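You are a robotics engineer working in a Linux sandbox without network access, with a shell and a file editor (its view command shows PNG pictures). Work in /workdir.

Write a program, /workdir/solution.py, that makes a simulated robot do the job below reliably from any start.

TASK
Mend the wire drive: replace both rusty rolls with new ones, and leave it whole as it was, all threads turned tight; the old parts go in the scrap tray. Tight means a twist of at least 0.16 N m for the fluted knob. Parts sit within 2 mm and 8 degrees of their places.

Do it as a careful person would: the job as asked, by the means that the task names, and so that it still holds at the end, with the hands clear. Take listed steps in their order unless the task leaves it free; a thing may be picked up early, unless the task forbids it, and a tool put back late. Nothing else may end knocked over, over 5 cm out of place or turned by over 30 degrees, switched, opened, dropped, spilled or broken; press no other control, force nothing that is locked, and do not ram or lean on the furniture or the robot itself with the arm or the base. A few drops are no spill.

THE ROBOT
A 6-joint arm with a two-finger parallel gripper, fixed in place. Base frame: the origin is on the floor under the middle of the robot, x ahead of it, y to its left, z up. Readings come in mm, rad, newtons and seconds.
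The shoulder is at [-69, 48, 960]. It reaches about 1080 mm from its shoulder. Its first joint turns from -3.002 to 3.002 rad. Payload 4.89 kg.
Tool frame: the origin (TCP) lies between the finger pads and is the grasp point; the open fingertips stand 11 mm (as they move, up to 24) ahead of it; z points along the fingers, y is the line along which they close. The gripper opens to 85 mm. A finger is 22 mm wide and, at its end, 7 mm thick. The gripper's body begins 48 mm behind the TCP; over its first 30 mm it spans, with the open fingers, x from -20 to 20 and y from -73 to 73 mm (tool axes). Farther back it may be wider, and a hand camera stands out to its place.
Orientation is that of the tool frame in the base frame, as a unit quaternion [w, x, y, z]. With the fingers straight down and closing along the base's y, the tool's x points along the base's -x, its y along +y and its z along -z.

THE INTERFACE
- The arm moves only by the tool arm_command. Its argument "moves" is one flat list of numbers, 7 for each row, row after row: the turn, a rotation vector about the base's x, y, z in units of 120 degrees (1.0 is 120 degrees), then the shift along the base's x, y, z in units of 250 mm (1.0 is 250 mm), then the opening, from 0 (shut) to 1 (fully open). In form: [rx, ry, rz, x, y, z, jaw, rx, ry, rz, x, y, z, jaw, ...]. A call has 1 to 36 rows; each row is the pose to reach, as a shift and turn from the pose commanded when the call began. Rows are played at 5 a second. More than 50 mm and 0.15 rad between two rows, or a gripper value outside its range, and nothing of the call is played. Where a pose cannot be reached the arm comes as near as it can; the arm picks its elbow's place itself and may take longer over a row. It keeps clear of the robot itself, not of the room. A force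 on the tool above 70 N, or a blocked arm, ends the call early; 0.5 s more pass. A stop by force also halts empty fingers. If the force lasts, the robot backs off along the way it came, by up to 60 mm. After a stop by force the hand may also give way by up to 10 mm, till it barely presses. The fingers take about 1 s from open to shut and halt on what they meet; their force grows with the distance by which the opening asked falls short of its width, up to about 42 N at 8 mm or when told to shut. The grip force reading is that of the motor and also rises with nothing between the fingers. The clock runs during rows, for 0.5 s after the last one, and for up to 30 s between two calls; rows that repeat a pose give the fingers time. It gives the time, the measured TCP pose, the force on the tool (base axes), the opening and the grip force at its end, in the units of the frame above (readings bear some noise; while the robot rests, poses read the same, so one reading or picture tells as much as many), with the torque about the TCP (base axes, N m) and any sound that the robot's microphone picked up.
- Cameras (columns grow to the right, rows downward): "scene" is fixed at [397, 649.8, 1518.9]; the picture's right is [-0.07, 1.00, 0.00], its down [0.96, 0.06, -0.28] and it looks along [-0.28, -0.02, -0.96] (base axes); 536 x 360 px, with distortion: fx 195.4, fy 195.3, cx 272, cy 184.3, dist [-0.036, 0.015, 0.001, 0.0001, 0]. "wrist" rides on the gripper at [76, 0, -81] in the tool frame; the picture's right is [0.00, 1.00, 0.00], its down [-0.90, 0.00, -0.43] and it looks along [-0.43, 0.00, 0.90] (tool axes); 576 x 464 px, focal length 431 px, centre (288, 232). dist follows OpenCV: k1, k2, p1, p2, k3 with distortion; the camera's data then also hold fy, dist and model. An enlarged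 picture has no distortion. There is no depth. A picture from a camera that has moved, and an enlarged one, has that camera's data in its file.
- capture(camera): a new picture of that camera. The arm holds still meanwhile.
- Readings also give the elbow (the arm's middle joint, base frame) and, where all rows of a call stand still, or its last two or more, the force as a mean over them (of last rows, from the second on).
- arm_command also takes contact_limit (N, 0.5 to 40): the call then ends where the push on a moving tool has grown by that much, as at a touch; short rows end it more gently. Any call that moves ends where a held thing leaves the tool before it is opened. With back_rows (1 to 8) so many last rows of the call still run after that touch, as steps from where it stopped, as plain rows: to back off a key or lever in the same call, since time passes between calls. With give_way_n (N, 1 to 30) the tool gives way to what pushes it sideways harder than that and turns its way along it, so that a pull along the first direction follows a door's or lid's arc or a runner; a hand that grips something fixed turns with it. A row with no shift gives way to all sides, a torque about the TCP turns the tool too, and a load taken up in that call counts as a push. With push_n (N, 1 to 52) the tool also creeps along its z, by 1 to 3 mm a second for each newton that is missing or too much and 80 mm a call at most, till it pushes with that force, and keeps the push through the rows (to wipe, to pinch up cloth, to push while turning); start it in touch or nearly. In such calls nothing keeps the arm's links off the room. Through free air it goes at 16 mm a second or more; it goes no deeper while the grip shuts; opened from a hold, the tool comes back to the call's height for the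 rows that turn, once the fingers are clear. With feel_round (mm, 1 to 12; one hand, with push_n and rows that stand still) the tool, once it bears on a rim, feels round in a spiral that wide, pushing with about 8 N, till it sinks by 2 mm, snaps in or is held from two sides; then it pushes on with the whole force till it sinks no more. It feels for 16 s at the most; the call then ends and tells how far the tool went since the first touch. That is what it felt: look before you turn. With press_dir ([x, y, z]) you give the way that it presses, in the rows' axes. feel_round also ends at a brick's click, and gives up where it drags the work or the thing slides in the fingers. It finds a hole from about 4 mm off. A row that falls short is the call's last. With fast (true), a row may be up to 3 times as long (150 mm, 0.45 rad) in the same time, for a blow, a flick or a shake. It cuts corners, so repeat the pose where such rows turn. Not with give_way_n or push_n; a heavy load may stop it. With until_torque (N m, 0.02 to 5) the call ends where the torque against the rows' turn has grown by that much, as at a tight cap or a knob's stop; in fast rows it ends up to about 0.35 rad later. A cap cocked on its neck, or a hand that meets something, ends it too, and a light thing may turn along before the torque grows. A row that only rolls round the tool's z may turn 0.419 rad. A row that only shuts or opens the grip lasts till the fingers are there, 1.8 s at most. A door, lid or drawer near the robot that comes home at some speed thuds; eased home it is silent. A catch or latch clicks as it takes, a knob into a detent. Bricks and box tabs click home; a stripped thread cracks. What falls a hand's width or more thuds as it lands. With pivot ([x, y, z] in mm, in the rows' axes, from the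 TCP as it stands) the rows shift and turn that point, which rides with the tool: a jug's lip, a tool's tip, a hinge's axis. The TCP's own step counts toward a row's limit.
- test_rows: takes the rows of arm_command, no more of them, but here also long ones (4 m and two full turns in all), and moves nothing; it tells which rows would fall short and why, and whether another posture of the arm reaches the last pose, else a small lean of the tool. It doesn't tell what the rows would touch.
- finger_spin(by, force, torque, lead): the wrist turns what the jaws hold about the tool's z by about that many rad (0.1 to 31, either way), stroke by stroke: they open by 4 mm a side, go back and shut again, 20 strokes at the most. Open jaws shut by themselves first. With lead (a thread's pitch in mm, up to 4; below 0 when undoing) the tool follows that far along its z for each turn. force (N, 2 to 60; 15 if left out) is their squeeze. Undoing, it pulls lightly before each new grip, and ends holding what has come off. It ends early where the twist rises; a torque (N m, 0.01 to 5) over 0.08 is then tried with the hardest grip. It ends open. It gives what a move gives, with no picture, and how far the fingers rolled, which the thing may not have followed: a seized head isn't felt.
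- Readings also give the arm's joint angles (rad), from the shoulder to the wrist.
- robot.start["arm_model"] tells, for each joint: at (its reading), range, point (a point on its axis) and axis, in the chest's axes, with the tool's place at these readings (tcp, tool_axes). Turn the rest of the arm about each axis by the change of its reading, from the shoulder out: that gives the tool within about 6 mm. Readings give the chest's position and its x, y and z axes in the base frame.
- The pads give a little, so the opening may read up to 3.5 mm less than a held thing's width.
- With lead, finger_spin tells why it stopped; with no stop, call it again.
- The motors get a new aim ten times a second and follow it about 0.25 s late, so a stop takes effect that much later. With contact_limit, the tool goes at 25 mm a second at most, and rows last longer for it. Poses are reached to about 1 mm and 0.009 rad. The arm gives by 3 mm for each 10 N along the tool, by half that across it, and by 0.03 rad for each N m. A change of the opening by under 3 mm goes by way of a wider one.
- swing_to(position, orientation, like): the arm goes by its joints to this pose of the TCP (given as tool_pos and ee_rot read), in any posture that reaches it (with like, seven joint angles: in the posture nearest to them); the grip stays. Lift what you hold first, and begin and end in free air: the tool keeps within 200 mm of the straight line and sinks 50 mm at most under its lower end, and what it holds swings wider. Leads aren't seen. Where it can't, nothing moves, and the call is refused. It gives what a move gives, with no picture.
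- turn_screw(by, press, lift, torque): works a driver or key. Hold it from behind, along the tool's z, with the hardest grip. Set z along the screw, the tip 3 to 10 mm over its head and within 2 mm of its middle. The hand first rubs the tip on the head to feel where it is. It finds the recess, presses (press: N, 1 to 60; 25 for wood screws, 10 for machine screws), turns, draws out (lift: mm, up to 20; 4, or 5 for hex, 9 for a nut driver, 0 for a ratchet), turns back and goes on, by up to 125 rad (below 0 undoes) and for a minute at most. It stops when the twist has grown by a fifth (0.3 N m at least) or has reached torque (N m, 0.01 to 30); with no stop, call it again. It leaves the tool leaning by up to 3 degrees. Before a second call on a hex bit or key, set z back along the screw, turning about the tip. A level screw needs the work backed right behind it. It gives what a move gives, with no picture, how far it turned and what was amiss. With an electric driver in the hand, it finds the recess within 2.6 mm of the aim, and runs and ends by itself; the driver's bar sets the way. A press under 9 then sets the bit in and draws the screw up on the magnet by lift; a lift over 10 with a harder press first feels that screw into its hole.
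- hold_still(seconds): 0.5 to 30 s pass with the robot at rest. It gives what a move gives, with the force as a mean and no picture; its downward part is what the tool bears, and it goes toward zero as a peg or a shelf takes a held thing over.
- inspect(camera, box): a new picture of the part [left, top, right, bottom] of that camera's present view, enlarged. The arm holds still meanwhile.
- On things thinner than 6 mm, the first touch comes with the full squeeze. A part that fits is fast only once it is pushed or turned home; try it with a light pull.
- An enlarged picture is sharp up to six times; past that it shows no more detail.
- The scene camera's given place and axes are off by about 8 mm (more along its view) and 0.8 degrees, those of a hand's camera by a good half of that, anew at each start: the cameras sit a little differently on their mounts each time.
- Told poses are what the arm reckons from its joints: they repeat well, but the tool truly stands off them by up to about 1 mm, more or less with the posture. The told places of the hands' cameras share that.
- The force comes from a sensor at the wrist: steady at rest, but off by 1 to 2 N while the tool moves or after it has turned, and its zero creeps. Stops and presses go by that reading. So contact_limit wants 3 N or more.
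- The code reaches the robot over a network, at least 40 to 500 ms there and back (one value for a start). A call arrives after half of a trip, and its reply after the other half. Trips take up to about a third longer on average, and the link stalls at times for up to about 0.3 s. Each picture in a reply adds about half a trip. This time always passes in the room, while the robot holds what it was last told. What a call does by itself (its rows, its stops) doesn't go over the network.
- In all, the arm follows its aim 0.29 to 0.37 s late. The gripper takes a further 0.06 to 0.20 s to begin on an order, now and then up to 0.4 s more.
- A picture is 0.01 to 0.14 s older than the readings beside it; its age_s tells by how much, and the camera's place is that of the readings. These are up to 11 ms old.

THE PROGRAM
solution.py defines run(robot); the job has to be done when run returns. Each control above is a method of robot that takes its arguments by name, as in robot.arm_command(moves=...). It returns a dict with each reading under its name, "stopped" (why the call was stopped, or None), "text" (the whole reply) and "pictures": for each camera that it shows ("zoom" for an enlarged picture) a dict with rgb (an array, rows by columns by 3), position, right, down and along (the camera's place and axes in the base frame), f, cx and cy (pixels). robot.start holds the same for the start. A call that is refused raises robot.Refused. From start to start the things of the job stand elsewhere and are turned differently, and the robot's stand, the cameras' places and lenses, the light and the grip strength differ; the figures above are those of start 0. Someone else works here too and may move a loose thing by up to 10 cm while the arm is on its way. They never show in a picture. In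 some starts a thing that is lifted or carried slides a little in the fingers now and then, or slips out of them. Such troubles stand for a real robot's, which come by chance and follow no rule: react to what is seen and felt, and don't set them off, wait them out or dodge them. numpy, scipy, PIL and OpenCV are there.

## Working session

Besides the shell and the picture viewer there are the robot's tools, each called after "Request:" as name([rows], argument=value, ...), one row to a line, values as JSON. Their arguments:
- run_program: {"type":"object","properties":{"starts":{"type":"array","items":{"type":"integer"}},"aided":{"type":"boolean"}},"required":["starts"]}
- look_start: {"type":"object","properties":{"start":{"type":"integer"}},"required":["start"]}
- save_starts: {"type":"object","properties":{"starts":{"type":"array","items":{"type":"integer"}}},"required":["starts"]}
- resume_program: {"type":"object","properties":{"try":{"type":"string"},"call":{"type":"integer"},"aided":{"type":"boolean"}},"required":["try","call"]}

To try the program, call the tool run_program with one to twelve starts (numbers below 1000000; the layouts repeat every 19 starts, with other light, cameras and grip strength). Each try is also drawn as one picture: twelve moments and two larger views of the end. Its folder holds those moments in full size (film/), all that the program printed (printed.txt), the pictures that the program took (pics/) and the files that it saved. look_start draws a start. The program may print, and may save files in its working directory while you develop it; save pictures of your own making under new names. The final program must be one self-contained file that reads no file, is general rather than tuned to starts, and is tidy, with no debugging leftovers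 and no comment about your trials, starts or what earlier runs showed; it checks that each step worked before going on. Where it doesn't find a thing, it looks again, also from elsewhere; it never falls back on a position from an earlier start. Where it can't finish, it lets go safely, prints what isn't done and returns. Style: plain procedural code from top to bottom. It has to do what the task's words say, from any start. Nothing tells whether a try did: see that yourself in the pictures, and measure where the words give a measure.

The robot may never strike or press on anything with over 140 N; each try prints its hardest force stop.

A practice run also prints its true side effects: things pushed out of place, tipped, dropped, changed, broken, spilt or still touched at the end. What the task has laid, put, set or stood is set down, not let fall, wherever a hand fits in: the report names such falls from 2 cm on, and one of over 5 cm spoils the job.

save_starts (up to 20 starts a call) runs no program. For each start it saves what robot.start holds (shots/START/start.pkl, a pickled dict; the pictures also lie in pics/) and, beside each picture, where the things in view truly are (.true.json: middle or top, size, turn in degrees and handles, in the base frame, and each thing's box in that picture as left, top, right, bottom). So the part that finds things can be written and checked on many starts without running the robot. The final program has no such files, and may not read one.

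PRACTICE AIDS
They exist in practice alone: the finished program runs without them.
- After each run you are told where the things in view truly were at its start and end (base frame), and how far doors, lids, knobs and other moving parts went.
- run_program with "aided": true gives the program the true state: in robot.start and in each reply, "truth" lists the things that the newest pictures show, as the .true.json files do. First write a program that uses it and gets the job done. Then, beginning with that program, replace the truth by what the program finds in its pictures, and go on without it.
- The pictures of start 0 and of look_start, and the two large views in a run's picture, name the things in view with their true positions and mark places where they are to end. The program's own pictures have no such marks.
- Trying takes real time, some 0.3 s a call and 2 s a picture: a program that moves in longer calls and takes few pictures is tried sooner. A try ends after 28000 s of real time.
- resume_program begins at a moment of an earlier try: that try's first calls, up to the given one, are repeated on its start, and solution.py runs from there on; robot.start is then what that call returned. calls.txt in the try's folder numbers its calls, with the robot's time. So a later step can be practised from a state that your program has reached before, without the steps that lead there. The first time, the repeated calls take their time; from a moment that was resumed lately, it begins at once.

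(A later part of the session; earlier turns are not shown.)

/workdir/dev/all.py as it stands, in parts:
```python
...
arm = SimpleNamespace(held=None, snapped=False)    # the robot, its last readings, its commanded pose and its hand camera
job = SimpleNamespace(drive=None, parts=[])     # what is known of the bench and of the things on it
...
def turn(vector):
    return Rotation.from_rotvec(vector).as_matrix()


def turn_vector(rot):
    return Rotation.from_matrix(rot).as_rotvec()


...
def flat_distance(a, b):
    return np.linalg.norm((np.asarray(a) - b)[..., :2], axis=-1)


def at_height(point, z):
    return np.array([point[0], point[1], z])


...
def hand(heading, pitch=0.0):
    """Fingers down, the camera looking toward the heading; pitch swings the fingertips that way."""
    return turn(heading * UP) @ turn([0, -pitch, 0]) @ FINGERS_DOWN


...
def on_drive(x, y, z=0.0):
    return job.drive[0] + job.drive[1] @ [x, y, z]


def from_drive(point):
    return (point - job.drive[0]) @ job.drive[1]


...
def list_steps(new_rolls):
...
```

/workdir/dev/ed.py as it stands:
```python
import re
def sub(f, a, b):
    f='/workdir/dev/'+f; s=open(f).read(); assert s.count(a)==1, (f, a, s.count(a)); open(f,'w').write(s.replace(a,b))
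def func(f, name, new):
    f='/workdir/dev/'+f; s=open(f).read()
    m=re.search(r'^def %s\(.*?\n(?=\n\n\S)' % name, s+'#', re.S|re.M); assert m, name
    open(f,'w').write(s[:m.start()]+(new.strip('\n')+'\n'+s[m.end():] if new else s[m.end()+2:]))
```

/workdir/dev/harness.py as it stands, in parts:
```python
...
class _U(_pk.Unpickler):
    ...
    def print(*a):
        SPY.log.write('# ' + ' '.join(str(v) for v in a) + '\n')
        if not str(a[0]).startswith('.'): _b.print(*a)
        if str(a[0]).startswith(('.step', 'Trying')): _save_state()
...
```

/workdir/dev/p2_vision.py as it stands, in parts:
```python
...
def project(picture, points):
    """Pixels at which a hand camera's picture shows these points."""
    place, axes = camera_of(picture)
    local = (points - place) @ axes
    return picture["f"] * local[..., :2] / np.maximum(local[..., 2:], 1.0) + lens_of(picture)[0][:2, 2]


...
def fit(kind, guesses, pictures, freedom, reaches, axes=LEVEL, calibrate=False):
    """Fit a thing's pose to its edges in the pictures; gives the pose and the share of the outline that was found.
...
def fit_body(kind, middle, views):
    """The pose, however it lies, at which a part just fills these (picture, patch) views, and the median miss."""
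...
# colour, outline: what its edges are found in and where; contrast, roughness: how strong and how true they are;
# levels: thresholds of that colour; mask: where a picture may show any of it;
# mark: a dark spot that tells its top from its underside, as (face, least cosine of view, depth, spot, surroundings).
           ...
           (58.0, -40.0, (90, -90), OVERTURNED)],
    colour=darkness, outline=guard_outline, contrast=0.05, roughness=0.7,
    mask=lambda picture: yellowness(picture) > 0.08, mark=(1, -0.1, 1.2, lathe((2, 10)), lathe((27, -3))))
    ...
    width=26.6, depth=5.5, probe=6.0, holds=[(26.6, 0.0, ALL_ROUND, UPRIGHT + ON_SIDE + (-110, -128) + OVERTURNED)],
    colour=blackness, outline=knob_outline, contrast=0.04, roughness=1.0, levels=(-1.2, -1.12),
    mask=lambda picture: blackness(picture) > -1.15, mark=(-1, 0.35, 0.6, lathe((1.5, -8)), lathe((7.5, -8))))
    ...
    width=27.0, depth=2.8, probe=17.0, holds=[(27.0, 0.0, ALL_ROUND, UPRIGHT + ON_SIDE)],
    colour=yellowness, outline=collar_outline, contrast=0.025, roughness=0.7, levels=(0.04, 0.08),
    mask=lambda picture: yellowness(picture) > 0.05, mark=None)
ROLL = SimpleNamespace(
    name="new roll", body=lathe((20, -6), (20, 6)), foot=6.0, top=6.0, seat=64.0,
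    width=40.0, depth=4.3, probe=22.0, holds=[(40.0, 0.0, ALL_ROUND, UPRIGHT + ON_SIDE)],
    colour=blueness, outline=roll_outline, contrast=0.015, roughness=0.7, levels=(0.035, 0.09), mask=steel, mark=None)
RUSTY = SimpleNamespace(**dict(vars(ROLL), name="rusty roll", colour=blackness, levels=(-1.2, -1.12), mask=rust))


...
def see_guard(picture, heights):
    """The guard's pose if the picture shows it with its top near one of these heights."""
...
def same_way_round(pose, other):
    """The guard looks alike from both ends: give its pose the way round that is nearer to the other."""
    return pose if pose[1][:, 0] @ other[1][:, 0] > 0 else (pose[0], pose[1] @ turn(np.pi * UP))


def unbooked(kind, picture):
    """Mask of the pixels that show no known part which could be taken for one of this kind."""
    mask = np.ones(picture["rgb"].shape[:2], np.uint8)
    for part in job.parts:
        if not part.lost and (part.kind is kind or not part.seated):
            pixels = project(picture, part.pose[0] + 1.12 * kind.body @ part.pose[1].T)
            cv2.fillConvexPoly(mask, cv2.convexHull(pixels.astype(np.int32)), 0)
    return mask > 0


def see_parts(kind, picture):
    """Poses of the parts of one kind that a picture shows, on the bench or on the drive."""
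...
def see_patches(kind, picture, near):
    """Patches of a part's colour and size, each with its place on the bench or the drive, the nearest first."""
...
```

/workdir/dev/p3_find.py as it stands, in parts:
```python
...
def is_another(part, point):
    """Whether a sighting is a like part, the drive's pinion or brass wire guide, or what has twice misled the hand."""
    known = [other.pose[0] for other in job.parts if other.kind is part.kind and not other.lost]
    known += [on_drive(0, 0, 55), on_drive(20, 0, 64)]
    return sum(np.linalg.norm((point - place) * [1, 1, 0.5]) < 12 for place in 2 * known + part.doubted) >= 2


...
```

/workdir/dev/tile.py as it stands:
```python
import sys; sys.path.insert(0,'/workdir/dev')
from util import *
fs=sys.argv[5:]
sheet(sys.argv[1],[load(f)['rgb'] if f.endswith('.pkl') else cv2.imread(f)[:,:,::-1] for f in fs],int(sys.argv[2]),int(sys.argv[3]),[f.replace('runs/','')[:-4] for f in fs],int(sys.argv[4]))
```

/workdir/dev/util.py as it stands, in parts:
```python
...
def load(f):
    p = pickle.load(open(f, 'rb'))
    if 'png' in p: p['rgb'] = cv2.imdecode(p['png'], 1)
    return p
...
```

View /workdir/dev/ends_027.png

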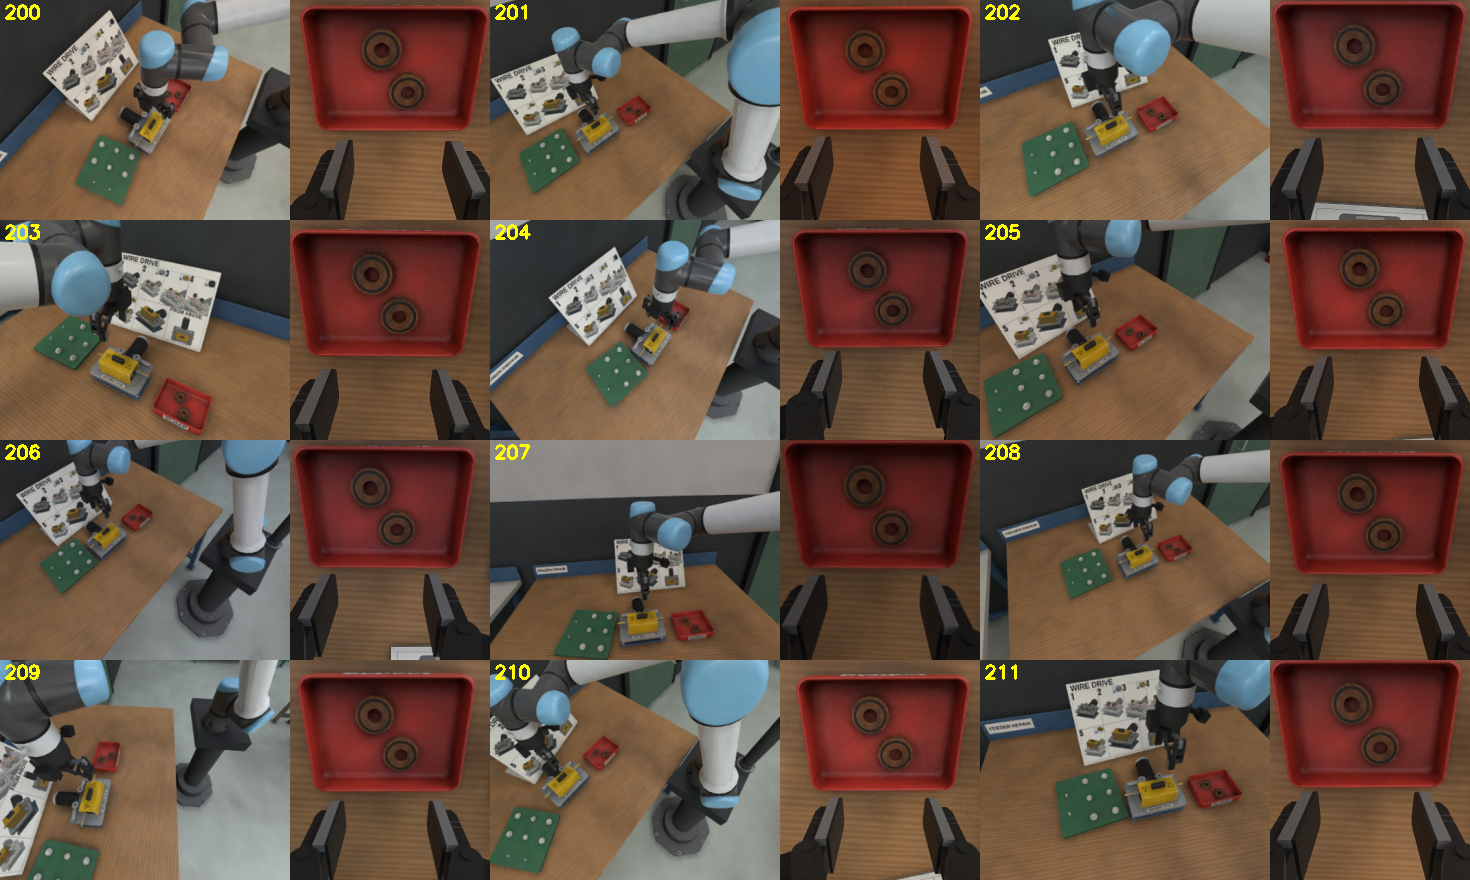

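Request:
run_program(starts=[212,213,214,215,216,217,218,5019,70321,412345,888001,99977])

```text
start 212: the program ran to its end; ended at 1398 s after 688 calls; force stops 0; side effects: none; picture: runs/028_start212/film.png
truly, at the start (base frame, mm): new roll middle [48.0, 892.0, 758.0], turned -24.0 degrees; new roll middle [156.0, 634.0, 746.0], turned -18.0 degrees; roll guard middle [187.0, 711.0, 824.0], turned -45.0 degrees; roll scrap top [354.0, 552.0, 744.0], turned -45.0 degrees; scrap tray middle [354.0, 552.0, 757.0], turned -45.0 degrees
truly, at the end (base frame, mm): new roll middle [48.0, 892.0, 758.0], turned -24.0 degrees; brass collar middle [165.0, 733.0, 814.0], turned -45.0 degrees; new roll middle [156.0, 634.0, 746.0], turned -18.0 degrees; brass collar middle [158.0, 635.0, 756.0], turned -59.0 degrees; fluted knob middle [8.0, 594.0, 748.0], turned -16.0 degrees; fluted knob middle [64.0, 539.0, 748.0], turned 7.0 degrees; roll guard middle [188.0, 455.0, 774.0], turned -45.0 degrees; rusty roll middle [165.0, 733.0, 804.0], turned -45.0 degrees; rusty roll middle [210.0, 688.0, 804.0], turned -45.0 degrees; roll scrap top [354.0, 552.0, 744.0], turned -45.0 degrees; scrap tray middle [354.0, 552.0, 757.0], turned -45.0 degrees; leaflet middle [457.0, 845.0, 873.0], turned -55.0 degrees; green roll board middle [4.0, 872.0, 752.0], turned -15.0 degrees
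Trying again: the collar left the fingers.
Trying again: the collar is no longer where it was.
Trying again: the collar is no longer where it was.
Trying again: the collar was not found.
Trying again: the collar is no longer where it was.
Trying again: the collar is no longer where it was.
Trying again: the collar was not found.
Trying again: the collar is no longer where it was.
Trying again: the collar is no longer where it was.
Trying again: the collar was not found.
Trying again: the collar is no longer where it was.
Trying again: the collar is no longer where it was.
Stopped, since too many tries failed. Not done: take a collar off, take a collar off, scrap a rusty roll, scrap a rusty roll, fit a new roll, fit a new roll, put a collar back, put a collar back, screw a knob tight, screw a knob tight, put the guard back.

start 213: the program ran to its end; ended at 834 s after 422 calls; force stops 0; side effects: none; picture: runs/028_start213/film.png
truly, at the start (base frame, mm): new roll middle [419.0, 481.0, 746.0], turned -7.0 degrees; new roll middle [457.0, 400.0, 746.0], turned -112.0 degrees; roll guard middle [535.0, 370.0, 824.0], turned -90.0 degrees; roll scrap top [540.0, 140.0, 744.0], turned -90.0 degrees
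truly, at the end (base frame, mm): new roll middle [535.0, 402.0, 804.0], turned 14.0 degrees; brass collar middle [535.0, 402.0, 814.0], turned -92.0 degrees; fluted knob middle [535.0, 402.0, 826.0], turned -82.0 degrees; roll guard middle [535.0, 370.0, 824.0], turned -90.0 degrees; scrap tray middle [540.0, 140.0, 757.0], turned -90.0 degrees; green roll board middle [590.0, 609.0, 752.0], turned -90.0 degrees; leaflet middle [859.0, 387.0, 873.0], turned -84.0 degrees
Done: both rolls are new, the knobs are tight and the guard is back on.

start 214: the program ran to its end; ended at 878 s after 420 calls; force stops 0; side effects: none; picture: runs/028_start214/film.png
truly, at the start (base frame, mm): new roll middle [519.0, 600.0, 746.0], turned 21.0 degrees; new roll middle [619.0, 586.0, 760.0], turned -96.0 degrees; roll guard middle [635.0, 370.0, 824.0], turned -90.0 degrees; rusty roll middle [635.0, 338.0, 804.0], turned -90.0 degrees; roll scrap top [640.0, 140.0, 744.0], turned -90.0 degrees; scrap tray middle [640.0, 140.0, 757.0], turned -90.0 degrees
truly, at the end (base frame, mm): new roll middle [635.0, 402.0, 804.0], turned 31.0 degrees; brass collar middle [635.0, 402.0, 814.0], turned -91.0 degrees; fluted knob middle [635.0, 402.0, 826.0], turned -80.0 degrees; roll guard middle [635.0, 370.0, 824.0], turned -90.0 degrees; rusty roll middle [664.0, 154.0, 750.0], turned -179.0 degrees; rusty roll middle [620.0, 126.0, 750.0], turned -180.0 degrees; roll scrap top [640.0, 140.0, 744.0], turned -90.0 degrees; scrap tray middle [640.0, 140.0, 757.0], turned -90.0 degrees; leaflet middle [952.0, 268.0, 873.0], turned -79.0 degrees; green roll board middle [720.0, 657.0, 752.0], turned -89.0 degrees
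Done: both rolls are new, the knobs are tight and the guard is back on.

start 215: the program ran to its end; ended at 866 s after 420 calls; force stops 0; side effects: none; picture: runs/028_start215/film.png
truly, at the start (base frame, mm): new roll middle [493.0, -322.0, 746.0], turned 56.0 degrees; new roll middle [614.0, -107.0, 761.0], turned -35.0 degrees; roll guard middle [585.0, -280.0, 824.0], turned -90.0 degrees; roll scrap top [590.0, -510.0, 744.0], turned -90.0 degrees; scrap tray middle [590.0, -510.0, 757.0], turned -90.0 degrees
truly, at the end (base frame, mm): new roll middle [585.0, -312.0, 804.0], turned -24.0 degrees; brass collar middle [585.0, -247.0, 814.0], turned -91.0 degrees; new roll middle [585.0, -248.0, 804.0], turned -114.0 degrees; brass collar middle [585.0, -312.0, 814.0], turned -91.0 degrees; fluted knob middle [585.0, -248.0, 826.0], turned 153.0 degrees; fluted knob middle [585.0, -312.0, 826.0], turned 169.0 degrees; roll guard middle [585.0, -280.0, 824.0], turned -90.0 degrees; rusty roll middle [613.0, -496.0, 750.0], turned 0.0 degrees; rusty roll middle [570.0, -524.0, 750.0], turned 0.0 degrees; roll scrap top [590.0, -510.0, 744.0], turned -90.0 degrees; scrap tray middle [590.0, -510.0, 757.0], turned -90.0 degrees; green roll board middle [604.0, -41.0, 752.0], turned -102.0 degrees; leaflet middle [892.0, -312.0, 873.0], turned -103.0 degrees
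Done: both rolls are new, the knobs are tight and the guard is back on.

start 216: the program ran to its end; ended at 836 s after 438 calls; force stops 0; side effects: none; picture: runs/028_start216/film.png
truly, at the start (base frame, mm): new roll middle [515.0, 511.0, 761.0], turned -10.0 degrees; new roll middle [399.0, 620.0, 758.0], turned -105.0 degrees; roll guard middle [535.0, 370.0, 824.0], turned -90.0 degrees; rusty roll middle [535.0, 402.0, 804.0], turned -90.0 degrees; roll scrap top [540.0, 140.0, 744.0], turned -90.0 degrees; green roll board middle [500.0, 606.0, 752.0], turned -69.0 degrees
truly, at the end (base frame, mm): brass collar middle [535.0, 402.0, 814.0], turned -92.0 degrees; new roll middle [535.0, 402.0, 804.0], turned -95.0 degrees; fluted knob middle [535.0, 402.0, 826.0], turned -78.0 degrees; roll guard middle [535.0, 370.0, 824.0], turned -90.0 degrees; rusty roll middle [562.0, 153.0, 750.0], turned 180.0 degrees; rusty roll middle [520.0, 126.0, 750.0], turned -180.0 degrees; roll scrap top [540.0, 140.0, 744.0], turned -90.0 degrees; scrap tray middle [540.0, 140.0, 757.0], turned -90.0 degrees; green roll board middle [500.0, 606.0, 752.0], turned -69.0 degrees; leaflet middle [869.0, 435.0, 873.0], turned -84.0 degrees
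Trying again: the knob is no longer where it was.
Done: both rolls are new, the knobs are tight and the guard is back on.

start 217: the program ran to its end; ended at 920 s after 423 calls; force stops 0; side effects: none; picture: runs/028_start217/film.png
truly, at the start (base frame, mm): new roll middle [584.0, 808.0, 758.0], turned 26.0 degrees; new roll middle [560.0, 733.0, 758.0], turned -77.0 degrees; roll guard middle [635.0, 470.0, 824.0], turned -90.0 degrees; roll scrap top [640.0, 240.0, 744.0], turned -90.0 degrees; scrap tray middle [640.0, 240.0, 757.0], turned -90.0 degrees
truly, at the end (base frame, mm): new roll middle [635.0, 502.0, 804.0], turned 25.0 degrees; brass collar middle [635.0, 502.0, 814.0], turned -91.0 degrees; fluted knob middle [635.0, 502.0, 826.0], turned -83.0 degrees; roll guard middle [635.0, 470.0, 824.0], turned -91.0 degrees; rusty roll middle [663.0, 255.0, 750.0], turned -180.0 degrees; rusty roll middle [619.0, 228.0, 750.0], turned -180.0 degrees; roll scrap top [640.0, 240.0, 744.0], turned -90.0 degrees; scrap tray middle [640.0, 240.0, 757.0], turned -90.0 degrees; green roll board middle [665.0, 711.0, 752.0], turned -88.0 degrees; leaflet middle [951.0, 497.0, 873.0], turned -88.0 degrees
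Done: both rolls are new, the knobs are tight and the guard is back on.

start 218: the program ran to its end; ended at 914 s after 409 calls; force stops 0; side effects: none; picture: runs/028_start218/film.png
truly, at the start (base frame, mm): new roll middle [699.0, -78.0, 746.0], turned 32.0 degrees; new roll middle [743.0, 9.0, 746.0], turned -3.0 degrees; roll guard middle [711.0, -188.0, 824.0], turned -135.0 degrees; roll scrap top [551.0, -354.0, 744.0], turned -135.0 degrees
truly, at the end (base frame, mm): brass collar middle [733.0, -165.0, 814.0], turned -148.0 degrees; new roll middle [733.0, -165.0, 804.0], turned 11.0 degrees; fluted knob middle [733.0, -165.0, 826.0], turned -124.0 degrees; roll guard middle [711.0, -188.0, 824.0], turned -134.0 degrees; rusty roll middle [577.0, -360.0, 750.0], turned 135.0 degrees; roll scrap top [551.0, -354.0, 744.0], turned -135.0 degrees; scrap tray middle [551.0, -354.0, 757.0], turned -135.0 degrees; green roll board middle [919.0, -57.0, 752.0], turned -135.0 degrees; leaflet middle [978.0, -430.0, 873.0], turned -132.0 degrees
Done: both rolls are new, the knobs are tight and the guard is back on.

start 5019: the program ran to its end; ended at 888 s after 433 calls; force stops 0; side effects: none; picture: runs/028_start5019/film.png
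truly, at the start (base frame, mm): new roll middle [48.0, 892.0, 758.0], turned -24.0 degrees; new roll middle [156.0, 634.0, 746.0], turned -18.0 degrees; roll guard middle [187.0, 711.0, 824.0], turned -45.0 degrees; roll scrap top [354.0, 552.0, 744.0], turned -45.0 degrees; scrap tray middle [354.0, 552.0, 757.0], turned -45.0 degrees; leaflet middle [457.0, 845.0, 873.0], turned -55.0 degrees
truly, at the end (base frame, mm): new roll middle [165.0, 734.0, 804.0], turned 30.0 degrees; brass collar middle [165.0, 733.0, 814.0], turned -47.0 degrees; fluted knob middle [165.0, 733.0, 826.0], turned 0.0 degrees; roll guard middle [187.0, 711.0, 824.0], turned -45.0 degrees; rusty roll middle [360.0, 578.0, 750.0], turned -135.0 degrees; rusty roll middle [348.0, 526.0, 750.0], turned -135.0 degrees; roll scrap top [354.0, 552.0, 744.0], turned -45.0 degrees; scrap tray middle [354.0, 552.0, 757.0], turned -45.0 degrees; leaflet middle [457.0, 845.0, 873.0], turned -55.0 degrees; green roll board middle [4.0, 872.0, 752.0], turned -15.0 degrees
Trying again: the knob is no longer where it was.
Done: both rolls are new, the knobs are tight and the guard is back on.

start 70321: the program ran to its end; ended at 878 s after 421 calls; force stops 0; side effects: none; picture: runs/028_start70321/film.png
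truly, at the start (base frame, mm): new roll middle [641.0, 608.0, 758.0], turned 167.0 degrees; new roll middle [563.0, 627.0, 758.0], turned 141.0 degrees; roll guard middle [585.0, 320.0, 824.0], turned -90.0 degrees; rusty roll middle [585.0, 288.0, 804.0], turned -90.0 degrees; roll scrap top [590.0, 90.0, 744.0], turned -90.0 degrees; scrap tray middle [590.0, 90.0, 757.0], turned -90.0 degrees
truly, at the end (base frame, mm): brass collar middle [585.0, 352.0, 814.0], turned -91.0 degrees; new roll middle [585.0, 352.0, 804.0], turned -168.0 degrees; fluted knob middle [585.0, 352.0, 826.0], turned -76.0 degrees; roll guard middle [585.0, 320.0, 824.0], turned -90.0 degrees; rusty roll middle [613.0, 103.0, 750.0], turned -180.0 degrees; rusty roll middle [568.0, 76.0, 750.0], turned -180.0 degrees; roll scrap top [590.0, 90.0, 744.0], turned -90.0 degrees; scrap tray middle [590.0, 90.0, 757.0], turned -90.0 degrees; green roll board middle [656.0, 542.0, 752.0], turned -84.0 degrees; leaflet middle [934.0, 348.0, 873.0], turned -84.0 degrees
Trying again: the new roll is no longer where it was.
Done: both rolls are new, the knobs are tight and the guard is back on.

start 412345: the program ran to its end; ended at 904 s after 438 calls; force stops 0; side effects: none; picture: runs/028_start412345/film.png
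truly, at the start (base frame, mm): new roll middle [515.0, 511.0, 761.0], turned -10.0 degrees; new roll middle [398.0, 620.0, 758.0], turned -105.0 degrees; brass collar middle [535.0, 338.0, 814.0], turned -90.0 degrees; roll guard middle [535.0, 370.0, 824.0], turned -90.0 degrees; rusty roll middle [535.0, 338.0, 804.0], turned -90.0 degrees; roll scrap top [540.0, 140.0, 744.0], turned -90.0 degrees; scrap tray middle [540.0, 140.0, 757.0], turned -90.0 degrees
truly, at the end (base frame, mm): brass collar middle [535.0, 402.0, 814.0], turned -92.0 degrees; new roll middle [535.0, 402.0, 804.0], turned -65.0 degrees; fluted knob middle [535.0, 402.0, 826.0], turned -94.0 degrees; roll guard middle [535.0, 370.0, 824.0], turned -90.0 degrees; rusty roll middle [565.0, 155.0, 750.0], turned -180.0 degrees; rusty roll middle [520.0, 126.0, 750.0], turned -180.0 degrees; roll scrap top [540.0, 140.0, 744.0], turned -90.0 degrees; scrap tray middle [540.0, 140.0, 757.0], turned -90.0 degrees; green roll board middle [499.0, 606.0, 752.0], turned -69.0 degrees; leaflet middle [869.0, 435.0, 873.0], turned -84.0 degrees
Trying again: the new roll is no longer where it was.
Done: both rolls are new, the knobs are tight and the guard is back on.

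start 888001: the program ran to its end; ended at 859 s after 427 calls; force stops 0; side effects: none; picture: runs/028_start888001/film.png
truly, at the start (base frame, mm): new roll middle [499.0, 720.0, 758.0], turned 108.0 degrees; new roll middle [555.0, 635.0, 758.0], turned -17.0 degrees; roll guard middle [535.0, 420.0, 824.0], turned -90.0 degrees; rusty roll middle [535.0, 388.0, 804.0], turned -90.0 degrees; roll scrap top [540.0, 190.0, 744.0], turned -90.0 degrees; green roll board middle [580.0, 652.0, 752.0], turned -102.0 degrees
truly, at the end (base frame, mm): new roll middle [535.0, 452.0, 804.0], turned 117.0 degrees; brass collar middle [535.0, 452.0, 814.0], turned -92.0 degrees; new roll middle [535.0, 388.0, 804.0], turned 3.0 degrees; fluted knob middle [535.0, 452.0, 826.0], turned -95.0 degrees; roll guard middle [535.0, 420.0, 824.0], turned -90.0 degrees; rusty roll middle [563.0, 204.0, 750.0], turned -180.0 degrees; rusty roll middle [518.0, 176.0, 750.0], turned -180.0 degrees; roll scrap top [540.0, 190.0, 744.0], turned -90.0 degrees; scrap tray middle [540.0, 190.0, 757.0], turned -90.0 degrees; green roll board middle [580.0, 652.0, 752.0], turned -102.0 degrees; leaflet middle [905.0, 314.0, 873.0], turned -90.0 degrees
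Done: both rolls are new, the knobs are tight and the guard is back on.

start 99977: the program ran to its end; ended at 833 s after 430 calls; force stops 0; side effects: none; picture: runs/028_start99977/film.png
truly, at the start (base frame, mm): new roll middle [537.0, 509.0, 753.0], turned -153.0 degrees; new roll middle [445.0, 669.0, 746.0], turned -56.0 degrees; roll guard middle [535.0, 370.0, 824.0], turned -90.0 degrees; rusty roll middle [535.0, 338.0, 804.0], turned -90.0 degrees; roll scrap top [540.0, 140.0, 744.0], turned -90.0 degrees; scrap tray middle [540.0, 140.0, 757.0], turned -90.0 degrees; leaflet middle [882.0, 308.0, 873.0], turned -85.0 degrees
truly, at the end (base frame, mm): brass collar middle [535.0, 402.0, 814.0], turned -92.0 degrees; new roll middle [535.0, 402.0, 804.0], turned -46.0 degrees; fluted knob middle [535.0, 402.0, 826.0], turned -79.0 degrees; roll guard middle [535.0, 370.0, 824.0], turned -90.0 degrees; rusty roll middle [562.0, 154.0, 750.0], turned -180.0 degrees; rusty roll middle [518.0, 126.0, 750.0], turned -180.0 degrees; roll scrap top [540.0, 140.0, 744.0], turned -90.0 degrees; scrap tray middle [540.0, 140.0, 757.0], turned -90.0 degrees; green roll board middle [625.0, 635.0, 752.0], turned -89.0 degrees; leaflet middle [882.0, 308.0, 873.0], turned -85.0 degrees
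Done: both rolls are new, the knobs are tight and the guard is back on.
```

```bash
cd /workdir && cp solution.py dev/final_027.py; ls runs/028_start212/pics | grep png | tr '\n' ' '; echo; cat dev/util.py | head -60; cat dev/build.sh; grep -n "capture\|inspect" runs/028_start212/calls.txt | sed -n 1,40p | tr '\n' ';'
```

```text
000_scene.png 000_wrist.png 001_scene.png 003_wrist.png 006_wrist.png 009_wrist.png 012_wrist.png 019_wrist.png 022_wrist.png 024_wrist.png 029_wrist.png 035_wrist.png 093_zoom.png 145_zoom.png 154_zoom.png 162_wrist.png 164_zoom.png 167_zoom.png 169_zoom.png 171_zoom.png 173_zoom.png 178_wrist.png 180_zoom.png 182_zoom.png 184_zoom.png 186_zoom.png 189_zoom.png 193_wrist.png 195_zoom.png 197_zoom.png 200_zoom.png 202_zoom.png 204_zoom.png 206_zoom.png 208_zoom.png 211_zoom.png 213_zoom.png 215_zoom.png 217_zoom.png 219_zoom.png 222_wrist.png 224_zoom.png 226_zoom.png 228_zoom.png 230_zoom.png 232_zoom.png 235_zoom.png 237_zoom.png 239_zoom.png 241_zoom.png 243_zoom.png 246_wrist.png 248_zoom.png 250_zoom.png 252_zoom.png 254_zoom.png 256_zoom.png 259_zoom.png 261_zoom.png 263_zoom.png 265_wrist.png 267_wrist.png 269_zoom.png 271_zoom.png 273_zoom.png 276_zoom.png 278_wrist.png 280_wrist.png 282_zoom.png 284_zoom.png 286_zoom.png 288_zoom.png 290_zoom.png 293_zoom.png 295_zoom.png 297_zoom.png 299_zoom.png 301_zoom.png 303_wrist.png 305_zoom.png 308_zoom.png 310_zoom.png 312_zoom.png 314_zoom.png 316_zoom.png 318_zoom.png 320_zoom.png 322_wrist.png 325_zoom.png 327_zoom.png 329_zoom.png 331_zoom.png 333_wrist.png 335_zoom.png 337_zoom.png 339_zoom.png 341_zoom.png 343_wrist.png 345_wrist.png 348_wrist.png 350_wrist.png 352_wrist.png 356_wrist.png 358_zoom.png 360_zoom.png 362_zoom.png 364_zoom.png 366_zoom.png 371_wrist.png 373_zoom.png 375_zoom.png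 377_zoom.png 379_zoom.png 381_zoom.png 385_wrist.png 388_zoom.png 390_zoom.png 392_zoom.png 394_zoom.png 396_zoom.png 398_zoom.png 400_zoom.png 402_zoom.png 404_zoom.png 407_zoom.png 409_zoom.png 411_zoom.png 413_wrist.png 415_zoom.png 417_zoom.png 419_zoom.png 421_zoom.png 423_zoom.png 425_zoom.png 428_zoom.png 430_zoom.png 432_zoom.png 434_zoom.png 436_wrist.png 438_zoom.png 440_zoom.png 442_zoom.png 444_zoom.png 446_zoom.png 449_zoom.png 451_zoom.png 453_zoom.png 455_wrist.png 457_wrist.png 459_zoom.png 461_zoom.png 463_zoom.png 465_zoom.png 467_wrist.png 469_wrist.png 471_zoom.png 473_zoom.png 476_zoom.png 478_zoom.png 480_zoom.png 482_zoom.png 484_zoom.png 486_zoom.png 488_zoom.png 490_zoom.png 492_wrist.png 494_zoom.png 496_zoom.png 498_zoom.png 501_zoom.png 503_zoom.png 505_zoom.png 507_zoom.png 509_zoom.png 511_wrist.png 513_zoom.png 515_zoom.png 517_wrist.png 519_zoom.png 521_zoom.png 523_wrist.png 525_wrist.png 527_wrist.png 529_wrist.png 532_wrist.png 536_wrist.png 538_zoom.png 540_zoom.png 542_zoom.png 544_zoom.png 546_zoom.png 550_wrist.png 552_zoom.png 554_zoom.png 556_zoom.png 558_zoom.png 561_zoom.png 565_wrist.png 567_zoom.png 569_zoom.png 571_zoom.png 573_zoom.png 575_zoom.png 577_zoom.png 579_zoom.png 581_zoom.png 583_zoom.png 586_zoom.png 588_zoom.png 590_zoom.png 592_wrist.png 594_zoom.png 596_zoom.png 598_zoom.png 600_zoom.png 602_zoom.png 604_zoom.png 606_zoom.png 608_zoom.png 610_zoom.png 612_zoom.png 614_wrist.png 617_zoom.png 619_zoom.png 621_zoom.png 623_zoom.png 625_zoom.png 627_zoom.png 629_zoom.png 631_zoom.png 633_wrist.png 635_wrist.png 637_zoom.png 639_zoom.png 641_zoom.png 643_zoom.png 645_wrist.png 647_wrist.png 649_zoom.png 652_zoom.png 654_zoom.png 656_zoom.png 658_zoom.png 660_zoom.png 662_zoom.png 664_zoom.png 666_zoom.png 668_zoom.png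 670_wrist.png 672_zoom.png 674_zoom.png 676_zoom.png 678_zoom.png 680_zoom.png 682_zoom.png 685_zoom.png 687_zoom.png 689_wrist.png 691_zoom.png 693_zoom.png 695_zoom.png 697_zoom.png 699_wrist.png 701_zoom.png 703_zoom.png 705_zoom.png 707_zoom.png 709_wrist.png 711_wrist.png 713_wrist.png 715_wrist.png 717_wrist.png 721_wrist.png 723_zoom.png 725_zoom.png 728_zoom.png 730_zoom.png 732_zoom.png 736_wrist.png 738_zoom.png 740_zoom.png 742_zoom.png 744_zoom.png 746_zoom.png 
import pickle, cv2, numpy as np, glob, os
def load(f):
    p = pickle.load(open(f, 'rb'))
    if 'png' in p: p['rgb'] = cv2.imdecode(p['png'], 1)
    return p
def sheet(out, ims, cols, w, labels=None, rot=True, h=None):
    h = h or int(w*464/576); L = []
    for n, i in enumerate(ims):
        if i.ndim == 2: i = np.dstack([i]*3)
        i = i[:, :, ::-1]
        if rot: i = i[::-1, ::-1]
        k = min(w/i.shape[1], h/i.shape[0])
        i = cv2.resize(np.ascontiguousarray(i), None, fx=k, fy=k, interpolation=cv2.INTER_AREA if k < 1 else cv2.INTER_CUBIC)
        c = np.zeros((h, w, 3), np.uint8); c[:i.shape[0], :i.shape[1]] = i[:h, :w]
        if labels: cv2.putText(c, str(labels[n]), (2, 12), 0, 0.4, (0, 255, 255), 1)
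        L.append(c)
    while len(L) % cols: L.append(L[0]*0)
    cv2.imwrite(out, np.vstack([np.hstack(L[i:i+cols]) for i in range(0, len(L), cols)]))
cd /workdir; cat dev/p0_head.py dev/p1_motion.py dev/p2_vision.py dev/p3_find.py dev/p4_task.py > dev/all.py; cat dev/all.py $1 dev/harness.py > solution.py; python3 -m py_compile solution.py
1:1 0.1 s capture;3:3 3.5 s capture;5:5 7.1 s capture;7:7 12.3 s capture;9:9 19.2 s capture;15:15 30.1 s capture;17:17 32.6 s capture;19:19 34.9 s capture;23:23 42.0 s capture;27:27 54.9 s capture;70:70 161.7 s inspect;113:113 271.0 s inspect;121:121 285.4 s inspect;128:128 300.2 s capture;130:130 304.7 s inspect;132:132 308.3 s inspect;134:134 311.8 s inspect;136:136 315.3 s inspect;138:138 320.6 s inspect;142:142 330.7 s capture;144:144 335.4 s inspect;146:146 339.0 s inspect;148:148 342.4 s inspect;150:150 346.0 s inspect;152:152 350.8 s inspect;156:156 360.6 s capture;158:158 365.2 s inspect;160:160 368.8 s inspect;162:162 372.2 s inspect;164:164 376.0 s inspect;166:166 384.2 s inspect;168:168 387.7 s inspect;170:170 391.2 s inspect;172:172 394.9 s inspect;174:174 402.7 s inspect;176:176 406.2 s inspect;178:178 409.6 s inspect;180:180 413.3 s inspect;182:182 418.4 s capture;184:184 421.2 s inspect;
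```

```bash
cd /workdir && P=runs/028_start212/pics; python3 dev/tile.py dev/s.png 4 340 1 $P/154_zoom.png $P/162_wrist.png $P/164_zoom.png $P/167_zoom.png $P/169_zoom.png $P/171_zoom.png $P/173_zoom.png $P/189_zoom.png; cat $P/164_zoom.json; cat dev/harness.py; cat dev/t7.py | head -60
```

```text
{"position": [376.5, 657.7, 1037.6], "right": [-0.0595, -0.9982, -0.0011], "down": [-0.8994, 0.0531, 0.4339], "along": [-0.433, 0.0268, -0.901], "f": 803.8, "cx": 272.2, "cy": 240.4, "age_s": 0.027}

# ---- development harness
import pickle as _pk, builtins as _b, time as _time, traceback as _tb
_run = run
class _Spy:
    def __init__(self, robot):
        self.r = robot; self.start = robot.start; self.Refused = robot.Refused; self.n = 0; self.last = robot.start
        self.log = open('log.txt', 'w', buffering=1); self.truth = robot.start.get('truth')
    def __getattr__(self, name):
        def call(**kw):
            r = getattr(self.r, name)(**kw); self.n += 1
            who = '>'.join(f.name for f in _tb.extract_stack()[:-1] if f.filename == __file__ and f.name not in ('run', 'play', 'send', 'persist', 'bring', '<genexpr>', '<listcomp>', '<lambda>'))
            if r.get('pictures') and 'tool_pos' not in r:
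                p = dict(list(r['pictures'].values())[0]); self.truth = r.get('truth')
                p.update(truth=r.get('truth'), who=who, camera=kw.get('camera'), reading={k: v for k, v in self.last.items() if k not in ('pictures', 'truth', 'text')}, err=arm.camera_error.copy())
                p['png'] = cv2.imencode('.png', p.pop('rgb'))[1]
                _pk.dump(p, open('v%03d.pkl' % self.n, 'wb'))
                self.log.write('%d %s PIC\n' % (self.n, who))
            elif 'tool_pos' in r:
                self.last = r
                extra = [l[:48] for l in r['text'].split('\n') if not l.startswith(('t:','tool_pos','ee_rot','contact_force','torque','finger_gap','grip_force','joint','elbow','chest','mean force'))]
                w, x, y, z = r['ee_rot']; h, l = heading_and_lean(Rotation.from_quat([x, y, z, w]).as_matrix())
                self.log.write('%d %s t%.0f %s h%.0f l%.0f F%s Tz%s g%s %s\n' % (self.n, who, r['t'], r['tool_pos'], np.degrees(h), np.degrees(np.linalg.norm(l)), r['contact_force'], r['torque'][2], r['finger_gap'], ' | '.join(extra)))
            return r
        return call
_KINDS = {k.name: k for k in (GUARD, KNOB, COLLAR, ROLL, RUSTY)}
class _P(_pk.Pickler):
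    def persistent_id(self, o):
        if isinstance(o, _Spy): return 'robot'
        if isinstance(o, SimpleNamespace) and any(o is k for k in _KINDS.values()): return o.name
class _U(_pk.Unpickler):
    def persistent_load(self, n): return SPY if n == 'robot' else _KINDS[n]
def _save_state():
    with open('state%03d.pk' % SPY.n, 'wb') as f:
        j = dict(vars(job)); j.pop('grid', None); _P(f).dump(({k: v for k, v in vars(arm).items() if k not in ('camera', 'reading')}, j))
def restore(path, start):
    a, j = _U(open(path, 'rb')).load(); vars(arm).update(a); vars(job).update(j)
    job.grid = level_grid(job.drive[0], 500, 4.0)
    arm.reading = SPY.hold_still(seconds=0.5); arm.camera = snap()
def run(robot):
    global print, SPY
    SPY = _Spy(robot)
    def print(*a):
        SPY.log.write('# ' + ' '.join(str(v) for v in a) + '\n')
        if not str(a[0]).startswith('.'): _b.print(*a)
        if str(a[0]).startswith(('.step', 'Trying')): _save_state()
    t0 = _time.time()
    try:
        _run(SPY)
    finally:
        _b.print('real %.0f s, cpu %.0f s' % (_time.time() - t0, _time.process_time()))
# offline check of look_all_round on recorded views
import sys,re,glob,pickle,time; sys.path.insert(0,'/workdir/dev')
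import all as A; from all import *
from util import load
K={k.name:k for k in (GUARD,KNOB,COLLAR,ROLL,RUSTY)}
names={'guard':'guard','knob':'knob','collar':'collar','new roll':'new roll','rusty roll':'rusty'}
class U(pickle.Unpickler):
    def persistent_load(self,n): return K.get(n)
def cases(dirs):
    for d in dirs:
        L=open(d+'/log.txt').read().split('\n'); pics=[]; done=[]
        for l in L:
            if 'look_all_round' in l and 'PIC' in l: pics=(pics if len(pics)<4 else [])+[int(l.split()[0])]
            m=re.match(r'# \.close (.*?) \[(.*?)\] body',l)
            if m:
                at=np.array(m[2].split(),float)
                if all(np.linalg.norm(at-o)>8 for o in done):
                    done.append(at); yield d,K[m[1]],at,pics
                pics=[]
def setup(d,n):
    s=max(int(f[-6:-3]) for f in glob.glob(d+'/state*.pk') if int(f[-6:-3])<=n)
    a,j=U(open(d+'/state%03d.pk'%s,'rb')).load(); vars(arm).update(a); vars(job).update(j)
if __name__=='__main__':
  for d,kind,at,pics in cases(sys.argv[1:]):
    setup(d,pics[0]); P=[load(d+'/v%03d.pkl'%n) for n in pics]
    T=[t for p in P for t in p['truth'] if names[kind.name] in t['name']]
    t=min(T,key=lambda t:np.linalg.norm(t['centre']-at),default=None)
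    real=t and np.linalg.norm(t['centre']-at)<(45 if kind is GUARD else 12)
    middle=at_height(t['centre'] if real else at,job.bench+np.ptp(kind.body[:,0])/2)
    views=[(p,patch) for p in P for place,patch in see_patches(kind,p,middle)[:1] if flat_distance(place,middle)<np.ptp(kind.body[:,0])]
    if len(views)<2: print(d[-7:],pics[0],kind.name,'real' if real else 'FALSE','few views'); continue
    t0=time.time(); pose,miss=fit_body(kind,middle,views)
    c=pose[0]-(18 if kind is GUARD else 0)*pose[1][:,2]
    print(d[-7:],pics[0],kind.name,len(views),'q %.2f'%miss,('err',(c-t['centre']).round(0),'tilt %.0f/%.0f'%(np.degrees(np.arccos(pose[1][2,2])),t['tilt'])) if real else 'FALSE')
```

View /workdir/dev/s.png

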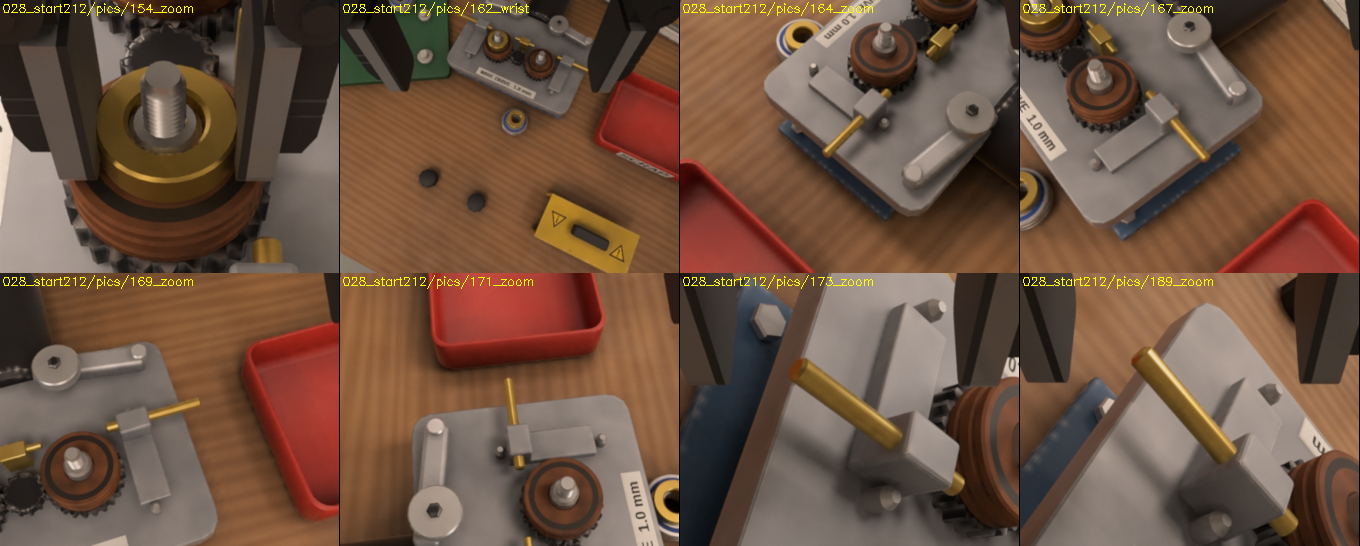

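```bash
cd /workdir/dev && cat > t8.py <<'P'
import sys,json,importlib.util; import numpy as np, cv2
spec=importlib.util.spec_from_file_location('A',sys.argv[1]); A=importlib.util.module_from_spec(spec); spec.loader.exec_module(A)
def pic(n):
    import glob
    f=glob.glob('/workdir/runs/028_start212/pics/%03d_*.png'%n)[0]; p={k:np.array(v) if isinstance(v,list) else v for k,v in json.load(open(f[:-3]+'json')).items()}
    p['rgb']=cv2.imread(f)[:,:,::-1].copy(); return p
A.arm.camera_error=np.zeros(6); A.job.bench=740.0
P=[pic(n) for n in (3,6,9,12)]
g=[A.see_guard(p,842+np.array([-8,0,8])) for p in P]; ref=(np.array([187.3,710.7,842]),A.turn(np.radians(45)*A.UP))
g=[A.same_way_round(x,ref) for x in g]; g[0]=(A.at_height(g[0][0],842),A.turn(A.turn_vector(g[0][1])*A.UP))
gd,s=A.fit(A.GUARD,g,P,[20,20,0,0,0,0.1],(2,1.2,1),calibrate=True); print(gd[0],s,A.arm.camera_error.round(3))
A.job.drive=A.at_height(gd[0],740),gd[1]
A.list_steps([(np.array([156,634,746.]),A.LEVEL),(np.array([48,892,758.]),A.LEVEL)])
parts=A.job.parts
for p,at in zip(parts[:3],([188,455,792],[64,539,748],[8,594,748])): p.pose=(np.array(at,float),p.pose[1]); p.seated=False
c=parts[3]; c.lost=True; c.seated=False; c.pose=(np.array([160,640,800.]),A.LEVEL)
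p=pic(162)
print('parts',[x[0].round(1) for x in A.see_parts(A.COLLAR,p)])
print('patches',[(A.from_drive(m).round(0),A.is_another(c,m)) for m,_ in A.see_patches(A.COLLAR,p,c.pose[0])])
middle=A.on_drive(20,-84,63)
V=[(q,patch) for q in map(pic,(164,167,169,171)) for place,patch in A.see_patches(A.COLLAR,q,middle)[:1] if A.flat_distance(place,middle)<27]
pose,miss=A.fit_body(A.COLLAR,middle,V); print('tube fit',len(V),A.from_drive(pose[0]).round(1),miss,A.is_another(c,pose[0]))
P
echo BEFORE; python3 t8.py final_027.py
python3 - <<'P'
from ed import *
sub('p2_vision.py','''        if not part.lost and (part.kind is kind or not part.seated):
            pixels = project(picture, part.pose[0] + 1.12 * kind.body @ part.pose[1].T)''','''        if not part.lost and (part.kind is kind or (part.kind.hues & kind.hues and not part.seated)):
            pixels = project(picture, part.pose[0] + 1.12 * part.kind.body @ part.pose[1].T)''')
sub('p2_vision.py','''# levels: thresholds of that colour; mask: where a picture may show any of it;''','''# levels: thresholds of that colour; mask: where a picture may show any of it; hues: what it may be mistaken by;''')
sub('p2_vision.py','''    colour=darkness, outline=guard_outline, contrast=0.05, roughness=0.7,''','''    colour=darkness, outline=guard_outline, contrast=0.05, roughness=0.7, hues={"yellow", "dark"},''')
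sub('p2_vision.py','''roughness=1.0, levels=(-1.2, -1.12),''','''roughness=1.0, levels=(-1.2, -1.12), hues={"dark"},''')
sub('p2_vision.py','''levels=(0.04, 0.08),''','''levels=(0.04, 0.08), hues={"yellow"},''')
sub('p2_vision.py','''levels=(0.035, 0.09), mask=steel, mark=None)''','''levels=(0.035, 0.09), hues={"steel"},
    mask=steel, mark=None)''')
sub('p2_vision.py','''RUSTY = SimpleNamespace(**dict(vars(ROLL), name="rusty roll", colour=blackness, levels=(-1.2, -1.12), mask=rust))''','''RUSTY = SimpleNamespace(
    **dict(vars(ROLL), name="rusty roll", colour=blackness, levels=(-1.2, -1.12), hues={"dark"}, mask=rust))''')
sub('p3_find.py','''the drive's pinion or brass wire guide, or what has twice misled the hand."""''','''the pinion or a brass wire guide, or what has twice misled the hand."""''')
sub('p3_find.py','''    known += [on_drive(0, 0, 55), on_drive(20, 0, 64)]''','''    known += [on_drive(0, 0, 55)] + [on_drive(20, y, 64) for y in (-84, 0, 84)]''')
P
cd ..; bash dev/build.sh; cd dev; echo AFTER; python3 t8.py all.py
```

```text
BEFORE
[187.90327487 710.63953668 842.        ] 0.9345238095238095 [-3.854e+00 -7.860e-01 -5.237e+00 -1.200e-02 -5.000e-03 -2.000e-03]
parts []
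patches [(array([18., -0., 63.]), np.True_), (array([ 20., -86.,  63.]), np.False_), (array([ 50., 116.,  13.]), np.False_)]
tube fit 3 [ 19.3 -88.5  64. ] 1.1918616557607038 False
AFTER
[187.90327487 710.63953668 842.        ] 0.9345238095238095 [-3.854e+00 -7.860e-01 -5.237e+00 -1.200e-02 -5.000e-03 -2.000e-03]
parts [array([155.2, 630.7, 769.8])]
patches [(array([-72., -32.,  13.]), np.False_), (array([18., -0., 63.]), np.True_), (array([ 20., -86.,  63.]), np.True_), (array([ 50., 116.,  13.]), np.False_)]
tube fit 3 [ 19.3 -88.5  64. ] 1.1918616557607038 True
```

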